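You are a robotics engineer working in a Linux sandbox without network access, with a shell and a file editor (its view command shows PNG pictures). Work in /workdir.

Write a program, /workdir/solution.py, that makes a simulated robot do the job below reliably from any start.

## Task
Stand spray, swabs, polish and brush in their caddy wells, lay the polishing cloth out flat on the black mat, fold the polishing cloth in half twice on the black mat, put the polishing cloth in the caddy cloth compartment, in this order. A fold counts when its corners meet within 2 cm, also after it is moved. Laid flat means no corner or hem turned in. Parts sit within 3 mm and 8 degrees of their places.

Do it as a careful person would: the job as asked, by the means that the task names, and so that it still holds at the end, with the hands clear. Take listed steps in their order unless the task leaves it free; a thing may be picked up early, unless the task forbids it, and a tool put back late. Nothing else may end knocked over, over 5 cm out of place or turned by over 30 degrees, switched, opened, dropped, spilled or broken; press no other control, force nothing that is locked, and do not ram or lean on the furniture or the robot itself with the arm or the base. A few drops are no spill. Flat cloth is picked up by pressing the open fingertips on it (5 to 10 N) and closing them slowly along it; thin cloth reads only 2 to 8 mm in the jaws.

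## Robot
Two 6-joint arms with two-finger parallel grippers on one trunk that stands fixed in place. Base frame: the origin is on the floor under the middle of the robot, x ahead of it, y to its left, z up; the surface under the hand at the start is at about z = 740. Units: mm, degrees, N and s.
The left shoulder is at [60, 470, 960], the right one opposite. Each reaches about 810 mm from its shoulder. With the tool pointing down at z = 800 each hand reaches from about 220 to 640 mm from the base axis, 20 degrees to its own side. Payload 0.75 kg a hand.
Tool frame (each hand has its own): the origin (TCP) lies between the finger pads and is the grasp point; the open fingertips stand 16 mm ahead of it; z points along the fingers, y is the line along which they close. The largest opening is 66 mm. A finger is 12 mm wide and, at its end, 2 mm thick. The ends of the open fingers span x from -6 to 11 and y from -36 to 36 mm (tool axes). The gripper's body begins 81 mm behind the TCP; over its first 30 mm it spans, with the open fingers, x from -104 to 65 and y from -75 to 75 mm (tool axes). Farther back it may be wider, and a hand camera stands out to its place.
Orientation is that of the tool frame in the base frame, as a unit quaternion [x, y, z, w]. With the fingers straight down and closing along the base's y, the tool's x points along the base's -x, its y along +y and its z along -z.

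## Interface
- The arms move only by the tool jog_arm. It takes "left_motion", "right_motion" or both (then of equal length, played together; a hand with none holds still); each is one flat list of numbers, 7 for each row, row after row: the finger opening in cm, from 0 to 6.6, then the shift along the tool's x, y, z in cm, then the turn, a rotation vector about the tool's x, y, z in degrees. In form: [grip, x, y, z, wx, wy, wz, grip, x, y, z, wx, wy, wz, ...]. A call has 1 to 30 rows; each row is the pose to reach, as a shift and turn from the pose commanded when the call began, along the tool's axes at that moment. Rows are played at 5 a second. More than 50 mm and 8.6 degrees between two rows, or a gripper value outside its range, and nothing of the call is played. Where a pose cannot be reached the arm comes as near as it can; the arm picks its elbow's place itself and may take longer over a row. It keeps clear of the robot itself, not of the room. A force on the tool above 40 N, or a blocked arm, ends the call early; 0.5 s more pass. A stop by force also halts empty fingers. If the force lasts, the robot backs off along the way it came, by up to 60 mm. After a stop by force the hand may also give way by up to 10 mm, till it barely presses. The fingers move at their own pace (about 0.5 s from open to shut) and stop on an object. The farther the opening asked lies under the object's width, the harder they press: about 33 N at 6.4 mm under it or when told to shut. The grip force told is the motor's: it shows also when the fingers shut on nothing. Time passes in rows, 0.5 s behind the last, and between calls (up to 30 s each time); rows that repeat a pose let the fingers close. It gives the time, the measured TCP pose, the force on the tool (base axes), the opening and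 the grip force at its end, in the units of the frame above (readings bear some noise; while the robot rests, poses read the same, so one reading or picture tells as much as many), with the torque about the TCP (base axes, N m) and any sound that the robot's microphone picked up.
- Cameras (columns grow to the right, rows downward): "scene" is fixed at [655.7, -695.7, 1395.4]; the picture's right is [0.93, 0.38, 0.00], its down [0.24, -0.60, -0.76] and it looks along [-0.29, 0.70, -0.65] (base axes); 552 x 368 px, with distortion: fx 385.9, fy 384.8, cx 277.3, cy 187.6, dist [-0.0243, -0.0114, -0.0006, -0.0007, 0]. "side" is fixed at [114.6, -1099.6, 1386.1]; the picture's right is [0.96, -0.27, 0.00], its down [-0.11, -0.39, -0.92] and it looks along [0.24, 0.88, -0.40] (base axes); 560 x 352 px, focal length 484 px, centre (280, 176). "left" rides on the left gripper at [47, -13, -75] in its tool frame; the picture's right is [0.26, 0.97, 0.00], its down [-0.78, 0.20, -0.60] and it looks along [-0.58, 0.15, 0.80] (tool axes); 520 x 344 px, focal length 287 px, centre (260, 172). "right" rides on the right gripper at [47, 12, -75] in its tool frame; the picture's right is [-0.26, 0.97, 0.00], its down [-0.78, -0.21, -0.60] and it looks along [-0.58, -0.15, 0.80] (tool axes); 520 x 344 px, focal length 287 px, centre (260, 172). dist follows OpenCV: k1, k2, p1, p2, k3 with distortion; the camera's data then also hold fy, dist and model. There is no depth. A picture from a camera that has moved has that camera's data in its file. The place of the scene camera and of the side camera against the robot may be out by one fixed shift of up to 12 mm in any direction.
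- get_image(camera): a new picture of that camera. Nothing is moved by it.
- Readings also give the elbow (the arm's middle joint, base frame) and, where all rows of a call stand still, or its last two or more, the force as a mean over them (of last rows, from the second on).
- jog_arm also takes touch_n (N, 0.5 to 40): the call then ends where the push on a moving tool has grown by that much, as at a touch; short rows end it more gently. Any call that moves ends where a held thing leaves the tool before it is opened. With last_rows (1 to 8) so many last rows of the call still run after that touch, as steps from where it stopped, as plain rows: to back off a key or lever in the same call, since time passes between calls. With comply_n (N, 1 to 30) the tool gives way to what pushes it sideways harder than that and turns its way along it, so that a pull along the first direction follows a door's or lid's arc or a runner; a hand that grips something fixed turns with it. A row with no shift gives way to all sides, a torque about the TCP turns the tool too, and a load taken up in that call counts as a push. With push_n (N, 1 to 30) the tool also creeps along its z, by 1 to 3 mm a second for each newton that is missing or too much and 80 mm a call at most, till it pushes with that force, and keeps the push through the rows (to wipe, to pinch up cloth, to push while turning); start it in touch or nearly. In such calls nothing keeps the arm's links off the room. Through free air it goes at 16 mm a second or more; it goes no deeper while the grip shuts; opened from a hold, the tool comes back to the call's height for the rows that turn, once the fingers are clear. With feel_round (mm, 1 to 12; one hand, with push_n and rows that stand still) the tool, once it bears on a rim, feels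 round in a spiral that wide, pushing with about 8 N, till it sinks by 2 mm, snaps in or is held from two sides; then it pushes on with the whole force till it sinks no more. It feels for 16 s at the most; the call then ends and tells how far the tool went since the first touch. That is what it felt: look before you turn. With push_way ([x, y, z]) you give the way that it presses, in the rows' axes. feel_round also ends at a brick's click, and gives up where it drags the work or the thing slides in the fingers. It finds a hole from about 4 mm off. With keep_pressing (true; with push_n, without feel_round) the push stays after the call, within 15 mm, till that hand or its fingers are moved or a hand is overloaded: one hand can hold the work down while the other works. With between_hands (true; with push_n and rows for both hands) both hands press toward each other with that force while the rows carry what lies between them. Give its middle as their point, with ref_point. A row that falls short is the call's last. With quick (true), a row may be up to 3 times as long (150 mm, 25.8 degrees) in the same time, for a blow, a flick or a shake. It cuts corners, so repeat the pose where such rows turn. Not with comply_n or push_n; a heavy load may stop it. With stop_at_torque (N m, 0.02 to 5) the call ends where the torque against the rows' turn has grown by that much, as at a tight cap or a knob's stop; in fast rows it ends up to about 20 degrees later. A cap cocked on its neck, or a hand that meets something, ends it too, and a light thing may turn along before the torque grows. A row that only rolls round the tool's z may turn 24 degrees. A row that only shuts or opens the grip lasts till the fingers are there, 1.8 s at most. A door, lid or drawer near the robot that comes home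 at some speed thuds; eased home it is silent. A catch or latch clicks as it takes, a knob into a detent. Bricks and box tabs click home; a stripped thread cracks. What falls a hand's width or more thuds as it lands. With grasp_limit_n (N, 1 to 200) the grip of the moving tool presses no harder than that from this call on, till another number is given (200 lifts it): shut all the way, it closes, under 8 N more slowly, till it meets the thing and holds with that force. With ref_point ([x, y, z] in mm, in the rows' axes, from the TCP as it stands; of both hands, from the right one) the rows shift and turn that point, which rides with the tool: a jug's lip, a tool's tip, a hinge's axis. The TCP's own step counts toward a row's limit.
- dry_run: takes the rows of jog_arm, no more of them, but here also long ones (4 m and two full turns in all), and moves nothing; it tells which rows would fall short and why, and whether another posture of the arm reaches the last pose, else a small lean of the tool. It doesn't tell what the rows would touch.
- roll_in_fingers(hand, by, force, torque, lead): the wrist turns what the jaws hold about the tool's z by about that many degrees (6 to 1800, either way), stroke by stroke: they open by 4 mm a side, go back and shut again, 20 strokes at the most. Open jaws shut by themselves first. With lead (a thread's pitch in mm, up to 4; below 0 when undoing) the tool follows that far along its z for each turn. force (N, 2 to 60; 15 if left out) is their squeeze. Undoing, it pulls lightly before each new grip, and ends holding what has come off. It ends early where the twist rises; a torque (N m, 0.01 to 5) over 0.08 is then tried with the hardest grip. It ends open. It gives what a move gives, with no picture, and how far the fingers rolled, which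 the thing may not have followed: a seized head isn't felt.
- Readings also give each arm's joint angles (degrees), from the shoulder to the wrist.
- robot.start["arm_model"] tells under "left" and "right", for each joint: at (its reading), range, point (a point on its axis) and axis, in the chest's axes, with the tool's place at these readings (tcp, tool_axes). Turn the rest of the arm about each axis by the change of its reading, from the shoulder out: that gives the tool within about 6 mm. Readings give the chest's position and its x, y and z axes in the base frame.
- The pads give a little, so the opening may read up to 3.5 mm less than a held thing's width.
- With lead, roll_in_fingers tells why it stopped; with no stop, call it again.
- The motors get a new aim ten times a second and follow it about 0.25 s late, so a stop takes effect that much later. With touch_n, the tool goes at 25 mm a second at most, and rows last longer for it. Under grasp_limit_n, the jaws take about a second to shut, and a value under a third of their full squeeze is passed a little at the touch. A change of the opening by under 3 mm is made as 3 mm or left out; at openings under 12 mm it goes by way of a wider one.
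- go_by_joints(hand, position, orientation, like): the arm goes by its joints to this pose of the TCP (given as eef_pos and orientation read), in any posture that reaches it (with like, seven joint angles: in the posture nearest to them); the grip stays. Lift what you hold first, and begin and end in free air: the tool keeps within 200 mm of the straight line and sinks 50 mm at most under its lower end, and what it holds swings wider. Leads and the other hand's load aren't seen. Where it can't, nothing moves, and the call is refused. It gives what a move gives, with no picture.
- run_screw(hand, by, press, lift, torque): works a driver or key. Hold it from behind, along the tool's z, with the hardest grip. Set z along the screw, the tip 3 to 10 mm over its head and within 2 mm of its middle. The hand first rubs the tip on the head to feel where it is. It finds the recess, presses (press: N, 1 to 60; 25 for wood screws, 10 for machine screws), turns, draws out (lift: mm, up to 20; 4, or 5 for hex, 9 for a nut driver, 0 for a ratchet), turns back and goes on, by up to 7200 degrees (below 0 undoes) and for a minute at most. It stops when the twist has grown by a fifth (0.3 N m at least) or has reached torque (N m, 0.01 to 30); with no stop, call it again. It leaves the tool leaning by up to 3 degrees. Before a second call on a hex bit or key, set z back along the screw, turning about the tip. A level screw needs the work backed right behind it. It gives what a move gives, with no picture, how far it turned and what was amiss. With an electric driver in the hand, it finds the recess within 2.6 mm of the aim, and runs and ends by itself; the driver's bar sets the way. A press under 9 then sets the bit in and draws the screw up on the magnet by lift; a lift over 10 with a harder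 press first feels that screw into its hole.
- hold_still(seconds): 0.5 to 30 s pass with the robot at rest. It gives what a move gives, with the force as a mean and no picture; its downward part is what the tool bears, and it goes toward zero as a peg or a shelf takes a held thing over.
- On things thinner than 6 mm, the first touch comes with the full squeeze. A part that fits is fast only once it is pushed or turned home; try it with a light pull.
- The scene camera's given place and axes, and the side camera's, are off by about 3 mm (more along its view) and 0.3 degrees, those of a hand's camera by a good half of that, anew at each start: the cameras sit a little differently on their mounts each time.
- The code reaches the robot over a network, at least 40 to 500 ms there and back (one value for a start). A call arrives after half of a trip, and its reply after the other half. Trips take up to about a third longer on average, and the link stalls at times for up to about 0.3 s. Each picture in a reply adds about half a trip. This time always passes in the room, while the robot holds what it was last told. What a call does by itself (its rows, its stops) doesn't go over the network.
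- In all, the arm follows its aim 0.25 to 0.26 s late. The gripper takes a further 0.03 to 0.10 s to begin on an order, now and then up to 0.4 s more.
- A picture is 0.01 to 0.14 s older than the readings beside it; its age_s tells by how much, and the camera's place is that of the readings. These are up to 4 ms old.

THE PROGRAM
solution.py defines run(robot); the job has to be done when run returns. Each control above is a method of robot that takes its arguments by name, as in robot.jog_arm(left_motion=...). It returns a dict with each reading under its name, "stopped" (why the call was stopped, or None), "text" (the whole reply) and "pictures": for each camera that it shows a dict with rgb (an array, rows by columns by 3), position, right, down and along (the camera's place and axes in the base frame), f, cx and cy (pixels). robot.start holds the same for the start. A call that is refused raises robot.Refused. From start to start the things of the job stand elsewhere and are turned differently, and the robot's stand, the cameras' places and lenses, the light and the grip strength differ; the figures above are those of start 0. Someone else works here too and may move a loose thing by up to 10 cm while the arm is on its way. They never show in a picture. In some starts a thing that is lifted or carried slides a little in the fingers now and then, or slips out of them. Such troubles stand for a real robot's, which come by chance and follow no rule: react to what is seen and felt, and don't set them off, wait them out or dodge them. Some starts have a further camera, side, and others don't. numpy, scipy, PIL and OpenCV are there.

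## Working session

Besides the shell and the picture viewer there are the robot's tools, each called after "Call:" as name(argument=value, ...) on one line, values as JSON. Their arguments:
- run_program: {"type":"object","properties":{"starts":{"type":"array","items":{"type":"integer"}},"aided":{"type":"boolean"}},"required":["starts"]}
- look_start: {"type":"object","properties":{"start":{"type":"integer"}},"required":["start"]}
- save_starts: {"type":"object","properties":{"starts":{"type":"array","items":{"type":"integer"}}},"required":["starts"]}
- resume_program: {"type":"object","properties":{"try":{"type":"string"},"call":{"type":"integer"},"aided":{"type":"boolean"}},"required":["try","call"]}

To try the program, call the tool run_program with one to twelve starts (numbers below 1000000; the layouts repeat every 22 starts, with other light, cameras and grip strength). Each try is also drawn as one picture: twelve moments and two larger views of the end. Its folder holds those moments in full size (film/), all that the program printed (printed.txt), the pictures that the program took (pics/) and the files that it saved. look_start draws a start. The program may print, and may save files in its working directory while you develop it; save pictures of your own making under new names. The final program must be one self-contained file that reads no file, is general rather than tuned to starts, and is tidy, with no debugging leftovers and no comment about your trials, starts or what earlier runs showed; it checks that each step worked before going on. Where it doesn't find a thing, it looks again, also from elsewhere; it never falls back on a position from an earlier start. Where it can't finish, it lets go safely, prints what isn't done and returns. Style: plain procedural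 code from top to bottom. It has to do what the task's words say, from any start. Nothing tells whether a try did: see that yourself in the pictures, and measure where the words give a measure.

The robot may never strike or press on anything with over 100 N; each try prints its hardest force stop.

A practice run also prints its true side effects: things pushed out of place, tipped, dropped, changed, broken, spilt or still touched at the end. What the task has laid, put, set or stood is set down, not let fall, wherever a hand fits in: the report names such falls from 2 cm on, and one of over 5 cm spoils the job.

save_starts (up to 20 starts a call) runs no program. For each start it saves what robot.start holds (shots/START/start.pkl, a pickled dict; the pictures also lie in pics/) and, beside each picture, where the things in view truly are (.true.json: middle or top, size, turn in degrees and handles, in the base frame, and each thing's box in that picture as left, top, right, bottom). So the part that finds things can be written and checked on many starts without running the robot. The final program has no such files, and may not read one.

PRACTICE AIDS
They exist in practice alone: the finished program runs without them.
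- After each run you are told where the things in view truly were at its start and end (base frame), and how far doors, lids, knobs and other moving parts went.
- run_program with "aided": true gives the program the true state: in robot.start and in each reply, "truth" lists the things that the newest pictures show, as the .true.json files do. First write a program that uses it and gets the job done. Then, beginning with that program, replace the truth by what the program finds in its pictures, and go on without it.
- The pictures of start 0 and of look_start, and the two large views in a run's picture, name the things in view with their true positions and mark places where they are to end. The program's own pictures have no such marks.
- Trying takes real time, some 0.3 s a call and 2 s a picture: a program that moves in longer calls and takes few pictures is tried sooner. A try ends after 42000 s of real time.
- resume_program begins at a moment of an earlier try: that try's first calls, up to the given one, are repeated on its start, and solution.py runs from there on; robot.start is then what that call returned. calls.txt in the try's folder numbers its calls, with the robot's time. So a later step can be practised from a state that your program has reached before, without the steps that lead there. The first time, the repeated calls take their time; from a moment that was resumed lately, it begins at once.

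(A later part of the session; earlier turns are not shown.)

Call:
run_program(starts=[0,1,2,9,11,13,17,20,7,14,3,21], aided=true)

```text
start 0: the program ran to its end; ended at 783 s after 488 calls; force stops 0; side effects: none; picture: runs/027_start0/film.png
truly, at the start (base frame, mm): spray bottle middle [293.0, 143.0, 791.0], turned 93.0 degrees; swab tube middle [340.0, 249.0, 781.0], turned -36.0 degrees; polish bottle middle [308.0, 427.0, 777.0], turned 44.0 degrees; lens brush middle [363.0, 410.0, 780.0], turned -122.0 degrees; polishing cloth middle [544.0, -66.0, 756.0], its own corners [[564.0, 45.0, 741.0], [556.0, -48.0, 741.0], [621.0, -171.0, 745.0], [433.0, -35.0, 741.0]], 31% lying open; black mat top [479.0, -76.0, 740.0], turned -93.0 degrees; caddy cloth compartment top [495.0, 229.0, 744.0], turned -93.0 degrees; disc care caddy middle [497.0, 269.0, 753.0], turned -93.0 degrees
truly, at the end (base frame, mm): spray bottle middle [577.0, 364.0, 795.0], turned 144.0 degrees; swab tube middle [340.0, 249.0, 781.0], turned -36.0 degrees; polish bottle middle [308.0, 427.0, 777.0], turned 44.0 degrees; lens brush middle [363.0, 410.0, 780.0], turned -122.0 degrees; polishing cloth middle [451.0, -93.0, 749.0], its own corners [[555.0, -208.0, 741.0], [490.0, -76.0, 742.0], [290.0, 36.0, 741.0], [474.0, -66.0, 741.0]], 48% lying open; black mat top [479.0, -76.0, 740.0], turned -93.0 degrees; caddy cloth compartment top [495.0, 229.0, 744.0], turned -93.0 degrees; disc care caddy middle [497.0, 269.0, 753.0], turned -93.0 degrees
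)
<run_path>.Unfinished: the cloth is not folded and stowed

start 1: the program ran to its end; ended at 809 s after 535 calls; force stops 0; side effects: none; picture: runs/027_start1/film.png
truly, at the start (base frame, mm): spray bottle middle [348.0, 228.0, 791.0], turned -140.0 degrees; swab tube middle [366.0, 93.0, 781.0], turned 29.0 degrees; polish bottle middle [323.0, 313.0, 777.0], turned 102.0 degrees; lens brush middle [309.0, 402.0, 780.0], turned -59.0 degrees; polishing cloth middle [595.0, -124.0, 753.0], its own corners [[610.0, -9.0, 741.0], [605.0, -108.0, 741.0], [635.0, -265.0, 741.0], [472.0, -119.0, 741.0]], 35% lying open; black mat top [494.0, -73.0, 740.0], turned -94.0 degrees; caddy cloth compartment top [515.0, 232.0, 744.0], turned -94.0 degrees; disc care caddy middle [517.0, 271.0, 753.0], turned -94.0 degrees
truly, at the end (base frame, mm): spray bottle middle [348.0, 228.0, 791.0], turned -140.0 degrees; swab tube middle [548.0, 369.0, 785.0], turned 76.0 degrees; polish bottle middle [323.0, 313.0, 777.0], turned 102.0 degrees; lens brush middle [309.0, 402.0, 780.0], turned -59.0 degrees; polishing cloth middle [465.0, -84.0, 752.0], its own corners [[581.0, -212.0, 742.0], [491.0, -68.0, 746.0], [306.0, 31.0, 741.0], [456.0, -88.0, 741.0]], 37% lying open; black mat top [494.0, -73.0, 740.0], turned -94.0 degrees; caddy cloth compartment top [515.0, 232.0, 744.0], turned -94.0 degrees; disc care caddy middle [517.0, 271.0, 753.0], turned -94.0 degrees
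)
<run_path>.Unfinished: the cloth is not folded and stowed

start 2: the program ran to its end; ended at 856 s after 520 calls; force stops 1, the hardest at 41 N; side effects: none; picture: runs/027_start2/film.png
truly, at the start (base frame, mm): spray bottle middle [320.0, 141.0, 791.0], turned 13.0 degrees; swab tube middle [345.0, 429.0, 781.0], turned -164.0 degrees; polish bottle middle [362.0, 231.0, 777.0], turned -114.0 degrees; lens brush middle [348.0, 370.0, 780.0], turned -121.0 degrees; polishing cloth middle [557.0, -151.0, 754.0], its own corners [[552.0, -34.0, 741.0], [571.0, -123.0, 742.0], [655.0, -274.0, 741.0], [438.0, -162.0, 741.0]], 34% lying open; black mat top [496.0, -123.0, 740.0], turned -96.0 degrees; caddy cloth compartment top [527.0, 181.0, 744.0], turned -96.0 degrees; disc care caddy middle [531.0, 220.0, 753.0], turned -96.0 degrees
truly, at the end (base frame, mm): spray bottle middle [320.0, 141.0, 791.0], turned 13.0 degrees; swab tube middle [345.0, 429.0, 781.0], turned -164.0 degrees; polish bottle middle [362.0, 231.0, 777.0], turned -114.0 degrees; lens brush middle [348.0, 370.0, 780.0], turned -121.0 degrees; polishing cloth middle [443.0, -109.0, 750.0], its own corners [[356.0, 18.0, 741.0], [523.0, -110.0, 745.0], [524.0, -193.0, 750.0], [443.0, -185.0, 753.0]], 31% lying open; black mat top [496.0, -123.0, 740.0], turned -96.0 degrees; caddy cloth compartment top [527.0, 181.0, 744.0], turned -96.0 degrees; disc care caddy middle [531.0, 220.0, 753.0], turned -96.0 degrees
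)
<run_path>.Unfinished: the cloth is not folded and stowed

start 9: the program ran to its end; ended at 1011 s after 576 calls; force stops 0; side effects: none; picture: runs/027_start9/film.png
truly, at the start (base frame, mm): spray bottle middle [327.0, 120.0, 791.0], turned 142.0 degrees; swab tube middle [288.0, 260.0, 781.0], turned 54.0 degrees; polish bottle middle [360.0, 430.0, 777.0], turned 46.0 degrees; lens brush middle [336.0, 306.0, 780.0], turned -128.0 degrees; polishing cloth middle [576.0, -143.0, 752.0], its own corners [[578.0, -27.0, 741.0], [567.0, -126.0, 741.0], [633.0, -312.0, 741.0], [455.0, -129.0, 741.0]], 40% lying open; black mat top [474.0, -100.0, 740.0], turned -93.0 degrees; caddy cloth compartment top [488.0, 205.0, 744.0], turned -93.0 degrees; disc care caddy middle [490.0, 244.0, 753.0], turned -93.0 degrees
truly, at the end (base frame, mm): spray bottle middle [568.0, 340.0, 795.0], turned -169.0 degrees; swab tube middle [288.0, 260.0, 781.0], turned 54.0 degrees; polish bottle middle [360.0, 430.0, 777.0], turned 46.0 degrees; lens brush middle [336.0, 306.0, 780.0], turned -128.0 degrees; polishing cloth middle [371.0, -86.0, 744.0], its own corners [[363.0, -189.0, 741.0], [261.0, 81.0, 743.0], [541.0, 8.0, 746.0], [412.0, -234.0, 748.0]], 75% lying open; black mat top [474.0, -100.0, 740.0], turned -93.0 degrees; caddy cloth compartment top [488.0, 205.0, 744.0], turned -93.0 degrees; disc care caddy middle [490.0, 244.0, 753.0], turned -93.0 degrees
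)
<run_path>.Unfinished: the cloth is not folded and stowed

start 11: the program ran to its end; ended at 704 s after 484 calls; force stops 0; side effects: none; picture: runs/027_start11/film.png
truly, at the start (base frame, mm): spray bottle middle [332.0, 174.0, 791.0], turned 32.0 degrees; swab tube middle [333.0, 430.0, 781.0], turned -113.0 degrees; polish bottle middle [333.0, 301.0, 777.0], turned -166.0 degrees; lens brush middle [298.0, 376.0, 780.0], turned -84.0 degrees; polishing cloth middle [520.0, -192.0, 753.0], its own corners [[526.0, -79.0, 741.0], [533.0, -176.0, 741.0], [573.0, -352.0, 741.0], [392.0, -190.0, 741.0]], 37% lying open; black mat top [471.0, -85.0, 740.0], turned -93.0 degrees; caddy cloth compartment top [489.0, 220.0, 744.0], turned -93.0 degrees; disc care caddy middle [492.0, 260.0, 753.0], turned -93.0 degrees
truly, at the end (base frame, mm): spray bottle middle [332.0, 174.0, 791.0], turned 32.0 degrees; swab tube middle [333.0, 430.0, 781.0], turned -113.0 degrees; polish bottle middle [333.0, 301.0, 777.0], turned -166.0 degrees; lens brush middle [298.0, 376.0, 780.0], turned -84.0 degrees; polishing cloth middle [412.0, -73.0, 752.0], its own corners [[498.0, -147.0, 741.0], [383.0, -10.0, 744.0], [401.0, 42.0, 741.0], [490.0, -169.0, 745.0]], 40% lying open; black mat top [471.0, -85.0, 740.0], turned -93.0 degrees; caddy cloth compartment top [489.0, 220.0, 744.0], turned -93.0 degrees; disc care caddy middle [492.0, 260.0, 753.0], turned -93.0 degrees
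)
<run_path>.Unfinished: the cloth is not folded and stowed

start 13: the program ran to its end; ended at 779 s after 535 calls; force stops 0; side effects: none; picture: runs/027_start13/film.png
truly, at the start (base frame, mm): spray bottle middle [346.0, 42.0, 791.0], turned -160.0 degrees; swab tube middle [275.0, 399.0, 781.0], turned 40.0 degrees; polish bottle middle [273.0, 318.0, 777.0], turned -141.0 degrees; lens brush middle [314.0, 243.0, 780.0], turned -124.0 degrees; polishing cloth middle [583.0, -101.0, 754.0], its own corners [[564.0, 12.0, 741.0], [593.0, -72.0, 741.0], [689.0, -222.0, 741.0], [468.0, -112.0, 741.0]], 36% lying open; black mat top [480.0, -79.0, 740.0], turned -90.0 degrees; caddy cloth compartment top [482.0, 227.0, 744.0], turned -90.0 degrees; disc care caddy middle [482.0, 266.0, 753.0], turned -90.0 degrees
truly, at the end (base frame, mm): spray bottle middle [557.0, 365.0, 795.0], turned -104.0 degrees; swab tube middle [275.0, 399.0, 781.0], turned 40.0 degrees; polish bottle middle [273.0, 318.0, 777.0], turned -141.0 degrees; lens brush middle [314.0, 243.0, 780.0], turned -124.0 degrees; polishing cloth middle [408.0, -46.0, 743.0], its own corners [[315.0, -194.0, 748.0], [320.0, 98.0, 753.0], [550.0, 100.0, 748.0], [516.0, -173.0, 743.0]], 85% lying open; black mat top [480.0, -79.0, 740.0], turned -90.0 degrees; caddy cloth compartment top [482.0, 227.0, 744.0], turned -90.0 degrees; disc care caddy middle [482.0, 266.0, 753.0], turned -90.0 degrees
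)
<run_path>.Unfinished: the cloth is not folded and stowed

start 17: the program ran to its end; ended at 183 s after 178 calls; force stops 0; side effects: none; picture: runs/027_start17/film.png
truly, at the start (base frame, mm): spray bottle middle [335.0, 394.0, 791.0], turned -92.0 degrees; swab tube middle [291.0, 144.0, 781.0], turned 20.0 degrees; polish bottle middle [377.0, 21.0, 777.0], turned -98.0 degrees; lens brush middle [301.0, 232.0, 780.0], turned -96.0 degrees; polishing cloth middle [498.0, -131.0, 754.0], its own corners [[500.0, -20.0, 741.0], [517.0, -117.0, 741.0], [577.0, -278.0, 741.0], [370.0, -124.0, 741.0]], 38% lying open; black mat top [475.0, -112.0, 740.0], turned -93.0 degrees; caddy cloth compartment top [493.0, 193.0, 744.0], turned -93.0 degrees; disc care caddy middle [496.0, 232.0, 753.0], turned -93.0 degrees
truly, at the end (base frame, mm): spray bottle middle [335.0, 394.0, 791.0], turned -92.0 degrees; swab tube middle [291.0, 144.0, 781.0], turned 20.0 degrees; polish bottle middle [439.0, 340.0, 778.0], turned -56.0 degrees; lens brush middle [301.0, 232.0, 780.0], turned -96.0 degrees; polishing cloth middle [498.0, -131.0, 754.0], its own corners [[500.0, -20.0, 741.0], [517.0, -117.0, 741.0], [577.0, -278.0, 741.0], [370.0, -124.0, 741.0]], 38% lying open; black mat top [475.0, -112.0, 740.0], turned -93.0 degrees; caddy cloth compartment top [494.0, 193.0, 744.0], turned -93.0 degrees; disc care caddy middle [496.0, 232.0, 753.0], turned -93.0 degrees
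run_path>.Unfinished: the polish would not go into its well

start 20: the program ran to its end; ended at 810 s after 568 calls; force stops 0; side effects: none; picture: runs/027_start20/film.png
truly, at the start (base frame, mm): spray bottle middle [323.0, 125.0, 791.0], turned -116.0 degrees; swab tube middle [433.0, 429.0, 781.0], turned 98.0 degrees; polish bottle middle [324.0, 452.0, 777.0], turned -38.0 degrees; lens brush middle [312.0, 247.0, 780.0], turned -62.0 degrees; polishing cloth middle [507.0, -162.0, 754.0], its own corners [[504.0, -54.0, 741.0], [521.0, -135.0, 741.0], [581.0, -305.0, 741.0], [434.0, -156.0, 741.0]], 34% lying open; black mat top [488.0, -94.0, 740.0], turned -92.0 degrees; caddy cloth compartment top [501.0, 211.0, 744.0], turned -92.0 degrees; disc care caddy middle [502.0, 250.0, 753.0], turned -92.0 degrees
truly, at the end (base frame, mm): spray bottle middle [581.0, 347.0, 795.0], turned -64.0 degrees; swab tube middle [433.0, 429.0, 781.0], turned 98.0 degrees; polish bottle middle [324.0, 452.0, 777.0], turned -38.0 degrees; lens brush middle [312.0, 247.0, 780.0], turned -62.0 degrees; polishing cloth middle [442.0, -80.0, 755.0], its own corners [[465.0, -164.0, 741.0], [492.0, -72.0, 789.0], [457.0, -72.0, 741.0], [322.0, 33.0, 768.0]], 29% lying open; black mat top [488.0, -94.0, 740.0], turned -92.0 degrees; caddy cloth compartment top [501.0, 211.0, 744.0], turned -92.0 degrees; disc care caddy middle [502.0, 250.0, 753.0], turned -92.0 degrees
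)
<run_path>.Unfinished: the cloth is not folded and stowed

start 7: the program ran to its end; ended at 503 s after 392 calls; force stops 0; side effects: none; picture: runs/027_start7/film.png
truly, at the start (base frame, mm): spray bottle middle [363.0, 90.0, 791.0], turned 99.0 degrees; swab tube middle [296.0, 154.0, 781.0], turned -126.0 degrees; polish bottle middle [328.0, 336.0, 777.0], turned 17.0 degrees; lens brush middle [328.0, 419.0, 780.0], turned -91.0 degrees; polishing cloth middle [528.0, -193.0, 753.0], its own corners [[525.0, -74.0, 741.0], [539.0, -170.0, 741.0], [633.0, -315.0, 741.0], [415.0, -202.0, 741.0]], 34% lying open; black mat top [487.0, -75.0, 740.0], turned -92.0 degrees; caddy cloth compartment top [498.0, 230.0, 744.0], turned -92.0 degrees; disc care caddy middle [500.0, 270.0, 753.0], turned -92.0 degrees
truly, at the end (base frame, mm): spray bottle middle [577.0, 366.0, 795.0], turned 144.0 degrees; swab tube middle [528.0, 368.0, 785.0], turned -76.0 degrees; polish bottle middle [328.0, 336.0, 777.0], turned 17.0 degrees; lens brush middle [328.0, 419.0, 780.0], turned -91.0 degrees; polishing cloth middle [525.0, 242.0, 751.0], its own corners [[474.0, 163.0, 745.0], [463.0, 156.0, 747.0], [453.0, 176.0, 745.0], [465.0, 174.0, 750.0]], 26% lying open; black mat top [487.0, -75.0, 740.0], turned -92.0 degrees; caddy cloth compartment top [498.0, 230.0, 744.0], turned -92.0 degrees; disc care caddy middle [500.0, 270.0, 753.0], turned -92.0 degrees

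start 14: the program ran to its end; ended at 854 s after 575 calls; force stops 0; side effects: none; picture: runs/027_start14/film.png
truly, at the start (base frame, mm): spray bottle middle [458.0, 37.0, 791.0], turned -168.0 degrees; swab tube middle [355.0, 422.0, 781.0], turned -36.0 degrees; polish bottle middle [343.0, 216.0, 777.0], turned -129.0 degrees; lens brush middle [317.0, 331.0, 780.0], turned -63.0 degrees; polishing cloth middle [592.0, -88.0, 756.0], its own corners [[531.0, 4.0, 741.0], [587.0, -75.0, 741.0], [705.0, -201.0, 741.0], [523.0, -101.0, 741.0]], 32% lying open; black mat top [483.0, -109.0, 740.0], turned -93.0 degrees; caddy cloth compartment top [501.0, 196.0, 744.0], turned -93.0 degrees; disc care caddy middle [503.0, 235.0, 753.0], turned -93.0 degrees
truly, at the end (base frame, mm): spray bottle middle [583.0, 330.0, 795.0], turned -125.0 degrees; swab tube middle [355.0, 422.0, 781.0], turned -36.0 degrees; polish bottle middle [343.0, 216.0, 777.0], turned -129.0 degrees; lens brush middle [317.0, 331.0, 780.0], turned -63.0 degrees; polishing cloth middle [461.0, -207.0, 751.0], its own corners [[535.0, -295.0, 741.0], [261.0, -221.0, 741.0], [476.0, -174.0, 745.0], [510.0, -257.0, 741.0]], 49% lying open; black mat top [483.0, -109.0, 740.0], turned -93.0 degrees; caddy cloth compartment top [501.0, 196.0, 744.0], turned -93.0 degrees; disc care caddy middle [503.0, 235.0, 753.0], turned -93.0 degrees
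)
<run_path>.Unfinished: the cloth is not folded and stowed

start 3: the program ran to its end; ended at 888 s after 563 calls; force stops 0; side effects: none; picture: runs/027_start3/film.png
truly, at the start (base frame, mm): spray bottle middle [476.0, 131.0, 791.0], turned -110.0 degrees; swab tube middle [308.0, 480.0, 781.0], turned 131.0 degrees; polish bottle middle [293.0, 324.0, 777.0], turned -52.0 degrees; lens brush middle [290.0, 372.0, 780.0], turned -68.0 degrees; polishing cloth middle [533.0, -57.0, 752.0], its own corners [[483.0, 46.0, 741.0], [538.0, -20.0, 741.0], [672.0, -137.0, 741.0], [425.0, -104.0, 743.0]], 38% lying open; black mat top [498.0, -31.0, 740.0], turned -85.0 degrees; caddy cloth compartment top [474.0, 273.0, 744.0], turned -85.0 degrees; disc care caddy middle [471.0, 312.0, 753.0], turned -85.0 degrees
truly, at the end (base frame, mm): spray bottle middle [537.0, 417.0, 795.0], turned -71.0 degrees; swab tube middle [308.0, 480.0, 781.0], turned 131.0 degrees; polish bottle middle [293.0, 324.0, 777.0], turned -52.0 degrees; lens brush middle [290.0, 372.0, 780.0], turned -68.0 degrees; polishing cloth middle [448.0, -62.0, 752.0], its own corners [[445.0, -2.0, 741.0], [284.0, 34.0, 744.0], [456.0, -11.0, 741.0], [545.0, -160.0, 741.0]], 48% lying open; black mat top [498.0, -31.0, 740.0], turned -85.0 degrees; caddy cloth compartment top [474.0, 273.0, 744.0], turned -85.0 degrees; disc care caddy middle [471.0, 312.0, 753.0], turned -85.0 degrees
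)
<run_path>.Unfinished: the cloth is not folded and stowed

start 21: the program ran to its end; ended at 785 s after 538 calls; force stops 0; side effects: none; picture: runs/027_start21/film.png
truly, at the start (base frame, mm): spray bottle middle [374.0, 444.0, 791.0], turned -152.0 degrees; swab tube middle [468.0, -14.0, 781.0], turned -19.0 degrees; polish bottle middle [309.0, 259.0, 777.0], turned -126.0 degrees; lens brush middle [369.0, 301.0, 780.0], turned -106.0 degrees; polishing cloth middle [503.0, -136.0, 754.0], its own corners [[493.0, -38.0, 741.0], [475.0, -125.0, 741.0], [555.0, -286.0, 741.0], [419.0, -130.0, 741.0]], 32% lying open; black mat top [486.0, -85.0, 740.0], turned -94.0 degrees; caddy cloth compartment top [508.0, 220.0, 744.0], turned -94.0 degrees; disc care caddy middle [511.0, 259.0, 753.0], turned -94.0 degrees
truly, at the end (base frame, mm): spray bottle middle [374.0, 444.0, 791.0], turned -152.0 degrees; swab tube middle [544.0, 357.0, 785.0], turned 27.0 degrees; polish bottle middle [309.0, 259.0, 777.0], turned -126.0 degrees; lens brush middle [369.0, 301.0, 780.0], turned -106.0 degrees; polishing cloth middle [507.0, -50.0, 742.0], its own corners [[661.0, 75.0, 741.0], [374.0, 113.0, 741.0], [357.0, -172.0, 751.0], [637.0, -210.0, 756.0]], 94% lying open; caddy cloth compartment top [508.0, 220.0, 744.0], turned -94.0 degrees; disc care caddy middle [511.0, 259.0, 753.0], turned -94.0 degrees
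)
<run_path>.Unfinished: the cloth is not folded and stowed
```

```bash
cd /workdir; python3 dev/sum.py runs/027_start* | sed 's/ S[0-9,]* d[0-9,]* h[0-9]* o0\.[0-7][0-9]/ /; s/ shut//; s/ top/ t/' | cut -c1-175
```

```text
== 027_start0 {stretch=0,iron=0,wipe=3,open2=42,hangs=0} 4 real 1992 <run_path>.Unfinished: the cloth is not folded and stowed
 88 - s0.30 200x254  D153,139,93,232,223,123 t49 | [(0.1,c3:2,c2:8),(0.05,c2:8,),(0.03,,c3:2); [2.5];
 124 pull s0.62 285x295  D275,203,100,296,298,273 t40 | [(0.82,c3:3,c2:0),(0.05,c2:0,),(0.05,,c3:3; [1.7,0.0];
 156 spread s0.64 295x295  D282,203,117,295,313,276 t37 | [(0.83,c3:3,c2:1),(0.06,c2:1,),(0.04,c0:21; [2.1,2.3];
 205 spread s0.99 303x301 S283,291,296,293 d6,7,3,2 h3 o0.97 D295,281,291,294,413,407 t10 | wiped 1;
 234 smooth s0.93 299x302 S274,278,296,295 d8,6,2,7 h10 o0.92 D294,272,278,296,388,417 t11 |
 273 draw s0.98 300x304 S285,290,295,295 d7,2,3,4 h5 o0.98 D295,282,291,295,403,419 t9 | wiped 0;
 313 smooth s0.89 293x308 S273,290,290,282 d13,1,11,1 h13 o0.89 D291,272,292,281,418,383 t16 |
 351 draw s0.94 297x308 S289,279,294,294 d3,5,6,1 h9 o0.94 D292,288,279,295,420,395 t12 | wiped 1;
 381 smooth s0.94 299x303 S279,279,297,293 d0,2,1,10 h10 o0.92 D296,277,279,298,395,417 t10 | wiped 1;
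 411 smooth s0.92 298x302 S277,276,295,297 d1,2,4,7 h13 o0.91 D295,274,275,298,394,412 t12 | [(0.36,c1:3,c0:6),(0.29,c2:2,c1:3),(0.08,c; [1.9];
 456 hang s0.40 149x374  D186,208,165,182,360,26 t42 | [(0.04,,),(0.02,,c2:5),(0.01,,)]; [2.7];
== 027_start1 {stretch=14,iron=0,wipe=6,open2=42,hangs=0} 4 real 2299 <run_path>.Unfinished: the cloth is not folded and stowed
 89 - s0.35 193x284  D176,159,99,218,257,133 t40 | [(0.08,,c3:3),(0.02,c0:3,c3:3),(0.01,,c3:3; [2.2];
 126 pull s0.73 298x297  D292,225,143,296,321,336 t47 | [(0.81,c3:3,c2:4),(0.1,c2:4,c1:3),(0.01,c2; [1.8,5.0];
 176 spread s0.98 298x309 S276,288,295,293 d8,7,4,7 h6 o0.97 D295,278,288,288,415,397 t9 | wiped 1;
 206 smooth s0.94 299x302 S268,282,296,296 d8,1,1,11 h13 o0.93 D296,271,279,292,392,412 t10 |
 244 draw s0.97 302x301 S285,287,293,291 d7,2,2,8 h10 o0.97 D294,281,292,291,404,415 t9 | wiped 0;
 284 smooth s0.91 295x305 S272,286,293,282 d6,3,10,7 h14 o0.90 D295,269,292,279,418,384 t15 | wiped 1;
 324 smooth s0.98 300x301 S286,291,296,292 d3,4,3,7 h8 o0.97 D297,288,291,291,413,413 t7 | [1.6,2.4];
 367 fold1 s0.50 151x303  D7,3,296,294,296,295 t17 (3,149,4)(2,-148,7)(0,-148,4)(-5,147,2) | TRY 2.40 [2.8,8.6] D11,2,260,262,261,262 top62;
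 422 fold2 s0.31 199x176  D91,95,18,50,77,109 t34 (-12,34,1)(-19,51,1)(36,-28,1)(-5,-57,1) | [(0.11,c2:6,),(0.06,,c2:6),(0.05,c1:4,)]; [2.2];
 466 hang s0.38 351x156  D157,279,116,190,344,133 t42 | [(0.39,c1:3,c2:3),(0.11,c1:3,),(0.01,c2:3,; [2.0];
 503 pull s0.40 322x172  D170,239,115,170,324,135 t40 | [(0.21,c1:5,c2:3),(0.13,c1:5,),(0.04,c2:3,; [7.2];
== 027_start2 {stretch=0,iron=8,wipe=3,open2=42,hangs=1} 5 real 2757 <run_path>.Unfinished: the cloth is not folded and stowed
 36 - s0.34 196x266  D171,172,91,244,261,138 t44 | [(0.27,c3:3,c2:4),(0.06,c2:4,c0:5),(0.04,c; [2.2];
 80 hang s0.37 336x123  D269,39,38,253,46,290 t33 | [(0.29,,c3:2)]; [2.2];
 124 hang s0.29 319x126  D237,67,50,197,66,263 t38 | [(0.05,,),(0.01,,c3:7),(0.0,,)]; [3.0];
 169 hang s0.32 135x354  D242,144,75,152,103,296 t46 | [(0.1,,c3:9),(0.0,,c3:9),(0.0,,)]; [3.7,1.5];
 218 spread s0.68 249x296  D257,250,36,222,241,290 t29 | [(0.15,c3:16,),(0.09,c2:4,c3:16),(0.07,,c2; [4.4,3.0];
 267 spread s0.71 247x299  D254,251,46,217,253,288 t20 | [(0.06,,c2:3),(0.04,c3:15,),(0.04,c2:3,c3:; [2.2];
 311 hang s0.28 276x152  D85,273,16,221,287,76 t59 | [(0.08,,c2:3),(0.01,c2:3,),(0.01,,c2:3)]; [2.6];
 356 hang s0.32 114x371  D176,208,162,188,364,29 t47 | [(0.0,,),(0.0,c2:3,),(0.0,,)]; [2.6];
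 401 hang s0.31 327x139  D124,170,142,177,300,37 t31 | [(0.02,,c2:9),(0.01,,),(0.01,c2:9,)]; [2.2];
 446 hang s0.30 298x150  D60,258,45,242,303,17 t32 | [(0.02,,),(0.02,,),(0.01,,c2:0)]; [8.9];
 491 hang s0.35 376x135  D114,253,127,262,376,37 t40 | [(0.05,,c0:5),(0.01,c2:6,)]; [2.2]; OOR; stopped in row 10 (right hand): the force on;
== 027_start3 {stretch=0,iron=0,wipe=6,open2=44,hangs=0} 5 real 2642 <run_path>.Unfinished: the cloth is not folded and stowed
 91 - s0.38 196x274  D160,177,85,249,263,140 t45 | [(0.54,c3:3,c2:5),(0.37,c2:5,),(0.09,,c3:3; [2.0,2.0];
 139 spread s0.97 300x299 S255,293,296,295 d26,6,2,3 h2 o0.97 D297,245,291,281,382,404 t16 |
 168 draw s0.99 301x302 S289,288,296,295 d9,3,1,2 h2 o0.99 D293,287,287,295,415,407 t7 | [1.5,2.0];
 213 fold1 s0.52 161x304  D32,12,292,295,293,296 t18 (16,146,2)(6,-147,2)(-6,-147,1)(-16,148,1) | TRY 2.00 [1.8,2.5] D43,35,254,284,272,271 top55;
 268 fold2 s0.34 156x243  D141,184,38,28,165,164 t28 (-12,72,1)(22,91,1)(2,-93,1)(-13,-70,7) | [(0.16,,c1:5),(0.14,,),(0.06,c1:5,)]; LOSTl; [3.8];
 305 pull s0.34 152x240  D137,195,40,38,175,159 t26 | [(0.05,,c1:3),(0.04,c1:3,),(0.03,,)]; [2.5];
 349 hang s0.46 182x352  D182,211,163,165,49,319 t40 | [(0.22,,c1:4),(0.02,,),(0.01,,c1:4)]; [2.5];
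 394 hang s0.51 197x350  D101,229,251,146,45,317 t37 | [(0.23,,c1:4),(0.02,,),(0.01,,)]; [2.5];
 440 hang s0.49 177x365  D134,215,233,150,19,329 t43 | [(0.05,,c1:4),(0.01,,c1:4),(0.01,,)]; [2.5];
 485 hang s0.47 356x171  D143,216,213,138,5,321 t44 | [(0.03,,c1:3),(0.01,,c1:3),(0.01,,c1:3)]; [2.5];
 530 hang s0.47 359x164  D154,214,191,131,25,328 t41 | [(0.03,,c1:3),(0.01,,c1:3),(0.01,,)]; [2.0];
== 027_start7 {stretch=0,iron=8,wipe=3,open2=44,hangs=0} 4 real 1546 
 128 - s0.32 184x266  D168,172,97,245,264,128 t56 | [(0.1,,c3:2),(0.03,,),(0.02,c3:2,)]; [2.3];
 165 pull s0.73 278x295  D236,220,134,294,289,316 t36 | [(0.92,c3:3,c2:4),(0.09,,c3:3),(0.06,c2:4,; [1.7,1.3];
 214 spread s0.98 296x306 S284,288,292,293 d6,5,3,2 h3 o0.97 D293,288,287,285,415,401 t10 |
 255 smooth s1.00 300x306 S290,294,297,293 d8,3,1,1 h3 o1.00 D297,293,295,290,412,420 t9 | [1.7,1.3];
 299 fold1 s0.51 153x307  D6,14,295,294,299,291 t14 (4,150,4)(5,-146,7)(-8,-149,1)(-1,146,1) | TRY 1.30 [1.7,4.6] D5,17,258,263,265,257 top57;
 355 fold2 s0.27 158x160  D13,24,17,15,28,18 t25 (-12,3,1)(2,12,1)(12,-10,1)(-2,-5,5) | [7.3];
 392 stow s0.25 161x155  D15,22,13,13,24,18 t29 (-10,5,5)(2,11,7)(10,-10,5)(-2,-7,10) |
== 027_start9 {stretch=14,iron=0,wipe=3,open2=42,hangs=0} 5 real 2842 <run_path>.Unfinished: the cloth is not folded and stowed
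 90 - s0.39 191x298  D159,197,99,255,290,112 t43 | [(0.24,c3:6,c2:9),(0.11,,c3:6),(0.08,c2:9,; [2.3];
 128 pull s0.66 288x295  D274,193,102,295,295,248 t47 | [(1.0,c3:6,c2:10),(0.07,c2:10,),(0.01,c2:1; [2.3,4.3];
 179 spread s0.99 299x301 S276,293,295,293 d13,4,3,3 h3 o0.97 D295,271,290,292,405,406 t11 |
 218 draw s0.99 302x302 S288,282,294,296 d11,3,2,2 h5 o0.98 D293,287,280,294,412,404 t12 |
 257 draw s1.00 302x301 S288,289,295,296 d10,4,3,2 h4 o0.98 D294,285,287,294,414,407 t9 | wiped 1;
 287 smooth s0.94 301x301 S272,278,290,296 d10,3,2,14 h14 o0.92 D296,270,273,295,386,414 t14 | [(0.49,c1:15,c0:7),(0.29,c2:10,c1:15),(0.0; [2.3];
 332 hang s0.38 207x285  D128,148,213,190,68,313 t49 | [(0.08,c1:10,),(0.02,,c3:20),(0.02,c1:10,); [2.0,2.0];
 384 spread s0.77 272x306  D118,240,290,290,298,368 t18 | [(0.32,c1:7,),(0.28,,c1:7),(0.19,c3:23,)]; [2.0,3.5];
 435 spread s0.85 296x304 S208,300,292,294 d1,14,5,1 h12 o0.84 D148,290,294,287,319,390 t17 | [(0.62,c1:6,),(0.46,c2:8,c1:6),(0.03,c3:24; LOSTl; [2.0,2.7];
 487 spread s0.81 292x302 S188,288,289,295 d6,15,4,2 h9 o0.80 D120,286,291,287,297,382 t24 | [(0.53,c2:7,c1:9),(0.2,c1:9,),(0.03,c3:10,; [1.6,2.7];
 538 spread s0.77 288x302  D80,283,289,276,278,354 t24 | [(0.7,c2:7,c1:5),(0.13,c1:5,),(0.08,,c2:7); [2.3,2.3];
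== 027_start11 {stretch=0,iron=0,wipe=6,open2=42,hangs=0} 4 real 2323 <run_path>.Unfinished: the cloth is not folded and stowed
 36 - s0.36 197x289  D174,180,97,242,277,141 t44 | [(0.2,,c3:5),(0.15,c3:5,c2:2),(0.07,c2:2,); [2.5];
 73 pull s0.71 268x295  D202,216,142,292,287,296 t36 | [(0.22,c3:6,c2:5),(0.06,c2:5,c1:5),(0.04,c; LOSTr; [3.2,2.0];
 123 spread s0.95 301x297 S289,286,272,294 d8,8,4,1 h5 o0.95 D274,289,288,291,416,391 t12 |
 162 draw s0.99 302x299 S291,292,289,293 d5,3,4,2 h3 o0.98 D291,288,292,294,419,405 t9 | [1.5,1.8]; OOR;
 205 fold1 s0.50 150x307  D9,12,292,297,303,287 t17 (5,150,1)(2,-143,5)(-5,-153,1)(-2,145,1) | OOR; TRY 1.80 [2.2,24.2] D6,13,277,284,288,273 top53;
 261 fold2 s0.33 196x201  D115,189,29,81,164,132 t42 (2,63,4)(-20,83,2)(43,-96,1)(-24,-49,1) | [(0.1,,),(0.02,c0:3,),(0.02,,)]; [2.5];
 305 hang s0.35 291x157  D176,177,84,65,144,179 t30 | [(0.12,,c0:3),(0.03,,c0:3),(0.03,,c0:3)]; [0.5];
 334 pull s0.35 289x156  D172,171,82,70,135,176 t30 | [(0.08,c0:2,),(0.07,,c0:2),(0.04,,)]; [0.0];
 363 pull s0.34 286x155  D167,168,81,67,132,172 t30 | [(0.13,c0:4,),(0.08,,),(0.07,,)]; [3.8];
 408 hang s0.26 134x281  D135,185,81,73,129,156 t34 | [(0.0,,c0:5),(0.0,c0:5,),(0.0,,)]; [7.5];
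 453 hang s0.37 269x156  D146,111,125,209,63,226 t28 | [(0.04,,),(0.04,,c3:19),(0.03,,c2:6)]; [2.0];
== 027_start13 {stretch=14,iron=8,wipe=3,open2=42,hangs=1} 4 real 2547 <run_path>.Unfinished: the cloth is not folded and stowed
 91 - s0.35 189x271  D156,178,88,246,265,131 t45 | [(0.24,c3:3,c2:4),(0.11,c2:4,),(0.04,c2:4,; [2.1];
 135 hang s0.45 179x310  D245,50,99,276,67,322 t44 | [(0.07,,c3:0),(0.01,,c3:0),(0.01,c3:0,)]; [3.5];
 180 hang s0.28 144x307  D247,67,73,241,46,308 t48 | [(0.03,c3:15,),(0.01,,c1:6),(0.0,c3:15,)]; [2.3];
 225 hang s0.31 312x133  D237,63,77,224,59,287 t32 | [(0.1,c3:23,),(0.04,,c3:23),(0.04,,)]; [2.3];
 261 pull s0.34 329x138  D245,75,74,229,59,302 t34 | [(0.05,c1:7,c3:24),(0.05,c1:7,),(0.04,c3:2; [3.5];
 305 hang s0.30 295x136  D176,198,112,73,144,256 t52 | [(0.04,,c1:18),(0.03,c1:18,),(0.02,,)]; [0.0];
 334 hang s0.29 291x128  D177,195,114,71,147,252 t47 | [(0.03,,c1:21),(0.01,c1:21,),(0.01,,)]; [2.8];
 370 pull s0.29 281x139  D166,194,113,75,146,247 t40 | [(0.03,,c1:22),(0.02,c0:5,),(0.02,,)]; [2.1];
 415 hang s0.29 303x122  D52,117,170,200,247,136 t44 | [(0.14,c1:5,c0:8),(0.13,,c0:8),(0.09,,)]; [2.3,4.4];
 466 spread s0.44 185x302  D74,98,287,216,289,219 t31 | [(0.64,c0:5,c1:7),(0.33,,),(0.1,,c1:7)]; [0.0,2.3];
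 498 spread s0.45 185x306  D76,99,292,215,290,221 t31 | [(0.64,c0:4,c1:6),(0.3,,),(0.08,c1:6,)]; [2.3,4.1];
== 027_start14 {stretch=14,iron=0,wipe=3,open2=44,hangs=0} 4 real 2594 <run_path>.Unfinished: the cloth is not folded and stowed
 94 - s0.30 159x276  D105,172,96,207,268,69 t47 | [(0.04,c2:5,),(0.02,c2:5,c0:4),(0.02,,)]; [1.9];
 129 pull s0.35 298x172  D161,166,118,220,284,116 t42 | [(0.45,c2:7,),(0.35,c3:3,c2:7),(0.12,,c3:3; [2.0,2.0]; LOSTl;
 180 spread s0.72 297x298  D227,292,166,295,243,387 t40 | [(0.33,c3:3,c2:7),(0.24,c2:7,c1:10),(0.19,; [2.7];
 218 pull s0.81 300x296 S271,290,288,157 d41,8,30,20 h5 o0.81 D203,289,189,285,233,384 t28 | [(0.65,c2:6,c1:12),(0.12,,c2:6),(0.01,,c2:; [2.0,2.2];
 270 spread s0.89 287x300 S281,294,257,282 d11,6,2,7 h15 o0.88 D267,265,293,266,387,385 t20 |
 309 draw s0.98 304x300 S292,298,291,286 d9,1,4,2 h4 o0.97 D291,286,293,285,402,415 t7 | wiped 0;
 349 smooth s0.89 299x302 S270,291,292,280 d12,3,11,1 h19 o0.88 D293,267,294,278,418,381 t16 | [(0.44,c0:6,c3:3),(0.29,c1:10,c0:6),(0.21,; [2.2,2.7];
 400 spread s0.97 299x304 S275,298,295,296 d5,2,5,4 h15 o0.96 D293,272,298,289,410,403 t12 |
 438 draw s0.98 302x300 S289,289,292,293 d5,1,3,4 h4 o0.96 D292,285,287,290,412,404 t9 | [2.0,1.8];
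 482 fold1 s0.50 152x304  D12,8,296,292,297,291 t16 (6,150,1)(3,-146,10)(-4,-148,5)(-5,145,4) | TRY 1.80 [1.8,8.2] D12,7,259,260,263,256 top59;
 538 fold2 s0.31 200x190  D111,95,30,84,66,138 t40 (2,33,2)(-6,63,4)(35,-23,16)(-31,-74,3) | [(0.09,,c1:6),(0.07,,c1:6),(0.05,,)]; [8.6,2.4]; LOSTl;
== 027_start17 {stretch=0,iron=0,wipe=3,open2=44,hangs=1} 5 real 256 <run_path>.Unfinished: the polish would not go into its well
== 027_start20 {stretch=14,iron=0,wipe=6,open2=44,hangs=0} 5 real 2843 <run_path>.Unfinished: the cloth is not folded and stowed
 87 - s0.31 171x274  D123,180,82,209,262,89 t41 | [(0.16,c2:11,),(0.1,,),(0.02,,c2:11)]; [1.8];
 122 pull s0.41 288x187  D116,179,84,222,262,112 t46 | [(0.13,c2:8,),(0.1,,c2:8),(0.09,,c2:8)]; [2.6];
 158 pull s0.46 304x199  D146,180,105,236,285,117 t34 | [(0.31,c2:8,),(0.09,,c2:8),(0.08,,)]; [3.3,2.2];
 209 spread s0.41 207x311  D85,251,195,192,274,154 t35 | [(0.28,,c1:6),(0.19,c1:6,),(0.17,,)]; [3.7,2.0];
 261 spread s0.35 184x313  D190,270,187,252,295,19 t34 | [(0.06,c2:2,c1:5),(0.06,c1:5,),(0.04,,c2:2; [1.8];
 305 hang s0.34 344x137  D190,178,132,143,306,63 t40 | [(0.01,,),(0.01,c2:12,c0:8),(0.01,,c2:12)]; [5.7];
 350 hang s0.36 346x153  D224,164,143,126,295,82 t28 | [(0.02,,),(0.01,c0:4,),(0.0,,)]; [8.4];
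 395 hang s0.32 116x334  D220,169,156,115,324,80 t38 | [(0.21,,c0:2),(0.03,,),(0.03,c0:2,)]; [2.2,2.2];
 446 spread s0.44 196x351  D229,275,177,251,348,61 t31 | [(0.03,,c0:16),(0.02,,c0:24),(0.02,,c0:24); [1.8];
 492 hang s0.32 184x232  D228,85,117,175,191,197 t42 | [(0.03,,),(0.02,,),(0.0,,)]; [2.2];
 537 hang s0.28 256x158  D188,70,77,185,119,205 t46 | [(0.04,,),(0.02,,),(0.01,c3:6,)]; [2.2];
== 027_start21 {stretch=14,iron=8,wipe=3,open2=44,hangs=0} 5 real 2413 <run_path>.Unfinished: the cloth is not folded and stowed
 91 - s0.30 167x272  D118,179,88,206,255,56 t43 | [(0.39,c2:4,),(0.06,,),(0.04,,)]; [3.6,2.0];
 142 spread s0.32 147x320  D150,271,154,220,316,53 t35 | [(0.02,,c1:7),(0.01,c1:7,c0:13),(0.0,,c0:1; [2.3];
 186 hang s0.43 326x152  D148,155,125,118,30,273 t40 | [(0.03,c1:5,),(0.01,,),(0.0,,)]; [2.0];
 230 hang s0.38 344x132  D208,143,116,191,38,324 t42 | [(0.15,,),(0.05,,),(0.04,,)]; [2.6];
 268 pull s0.38 133x325  D168,138,138,180,32,306 t37 | [(0.04,,),(0.02,,c1:7),(0.01,,)]; [2.3];
 312 hang s0.43 232x274  D58,191,241,177,122,293 t44 | [(0.18,,c1:5),(0.09,c1:5,),(0.03,,)]; [1.7,4.0];
 363 spread s0.49 290x245  D137,288,268,196,59,279 t27 | [(0.72,c2:9,c1:4),(0.29,c1:4,),(0.29,,c2:9; [2.0,2.3];
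 414 spread s0.86 275x295 S274,284,256,269 d7,5,5,10 h14 o0.85 D283,281,243,239,369,371 t25 |
 442 draw s0.88 276x299 S274,285,264,275 d6,3,8,11 h11 o0.88 D284,283,259,241,373,382 t25 | wiped 3;
 483 smooth s0.85 286x318 S265,284,283,282 d0,7,3,5 h20 o0.85 D283,286,281,232,350,412 t25 |
 521 draw s0.95 298x307 S292,284,295,286 d3,5,4,2 h12 o0.94 D282,285,289,283,394,412 t16 |
```

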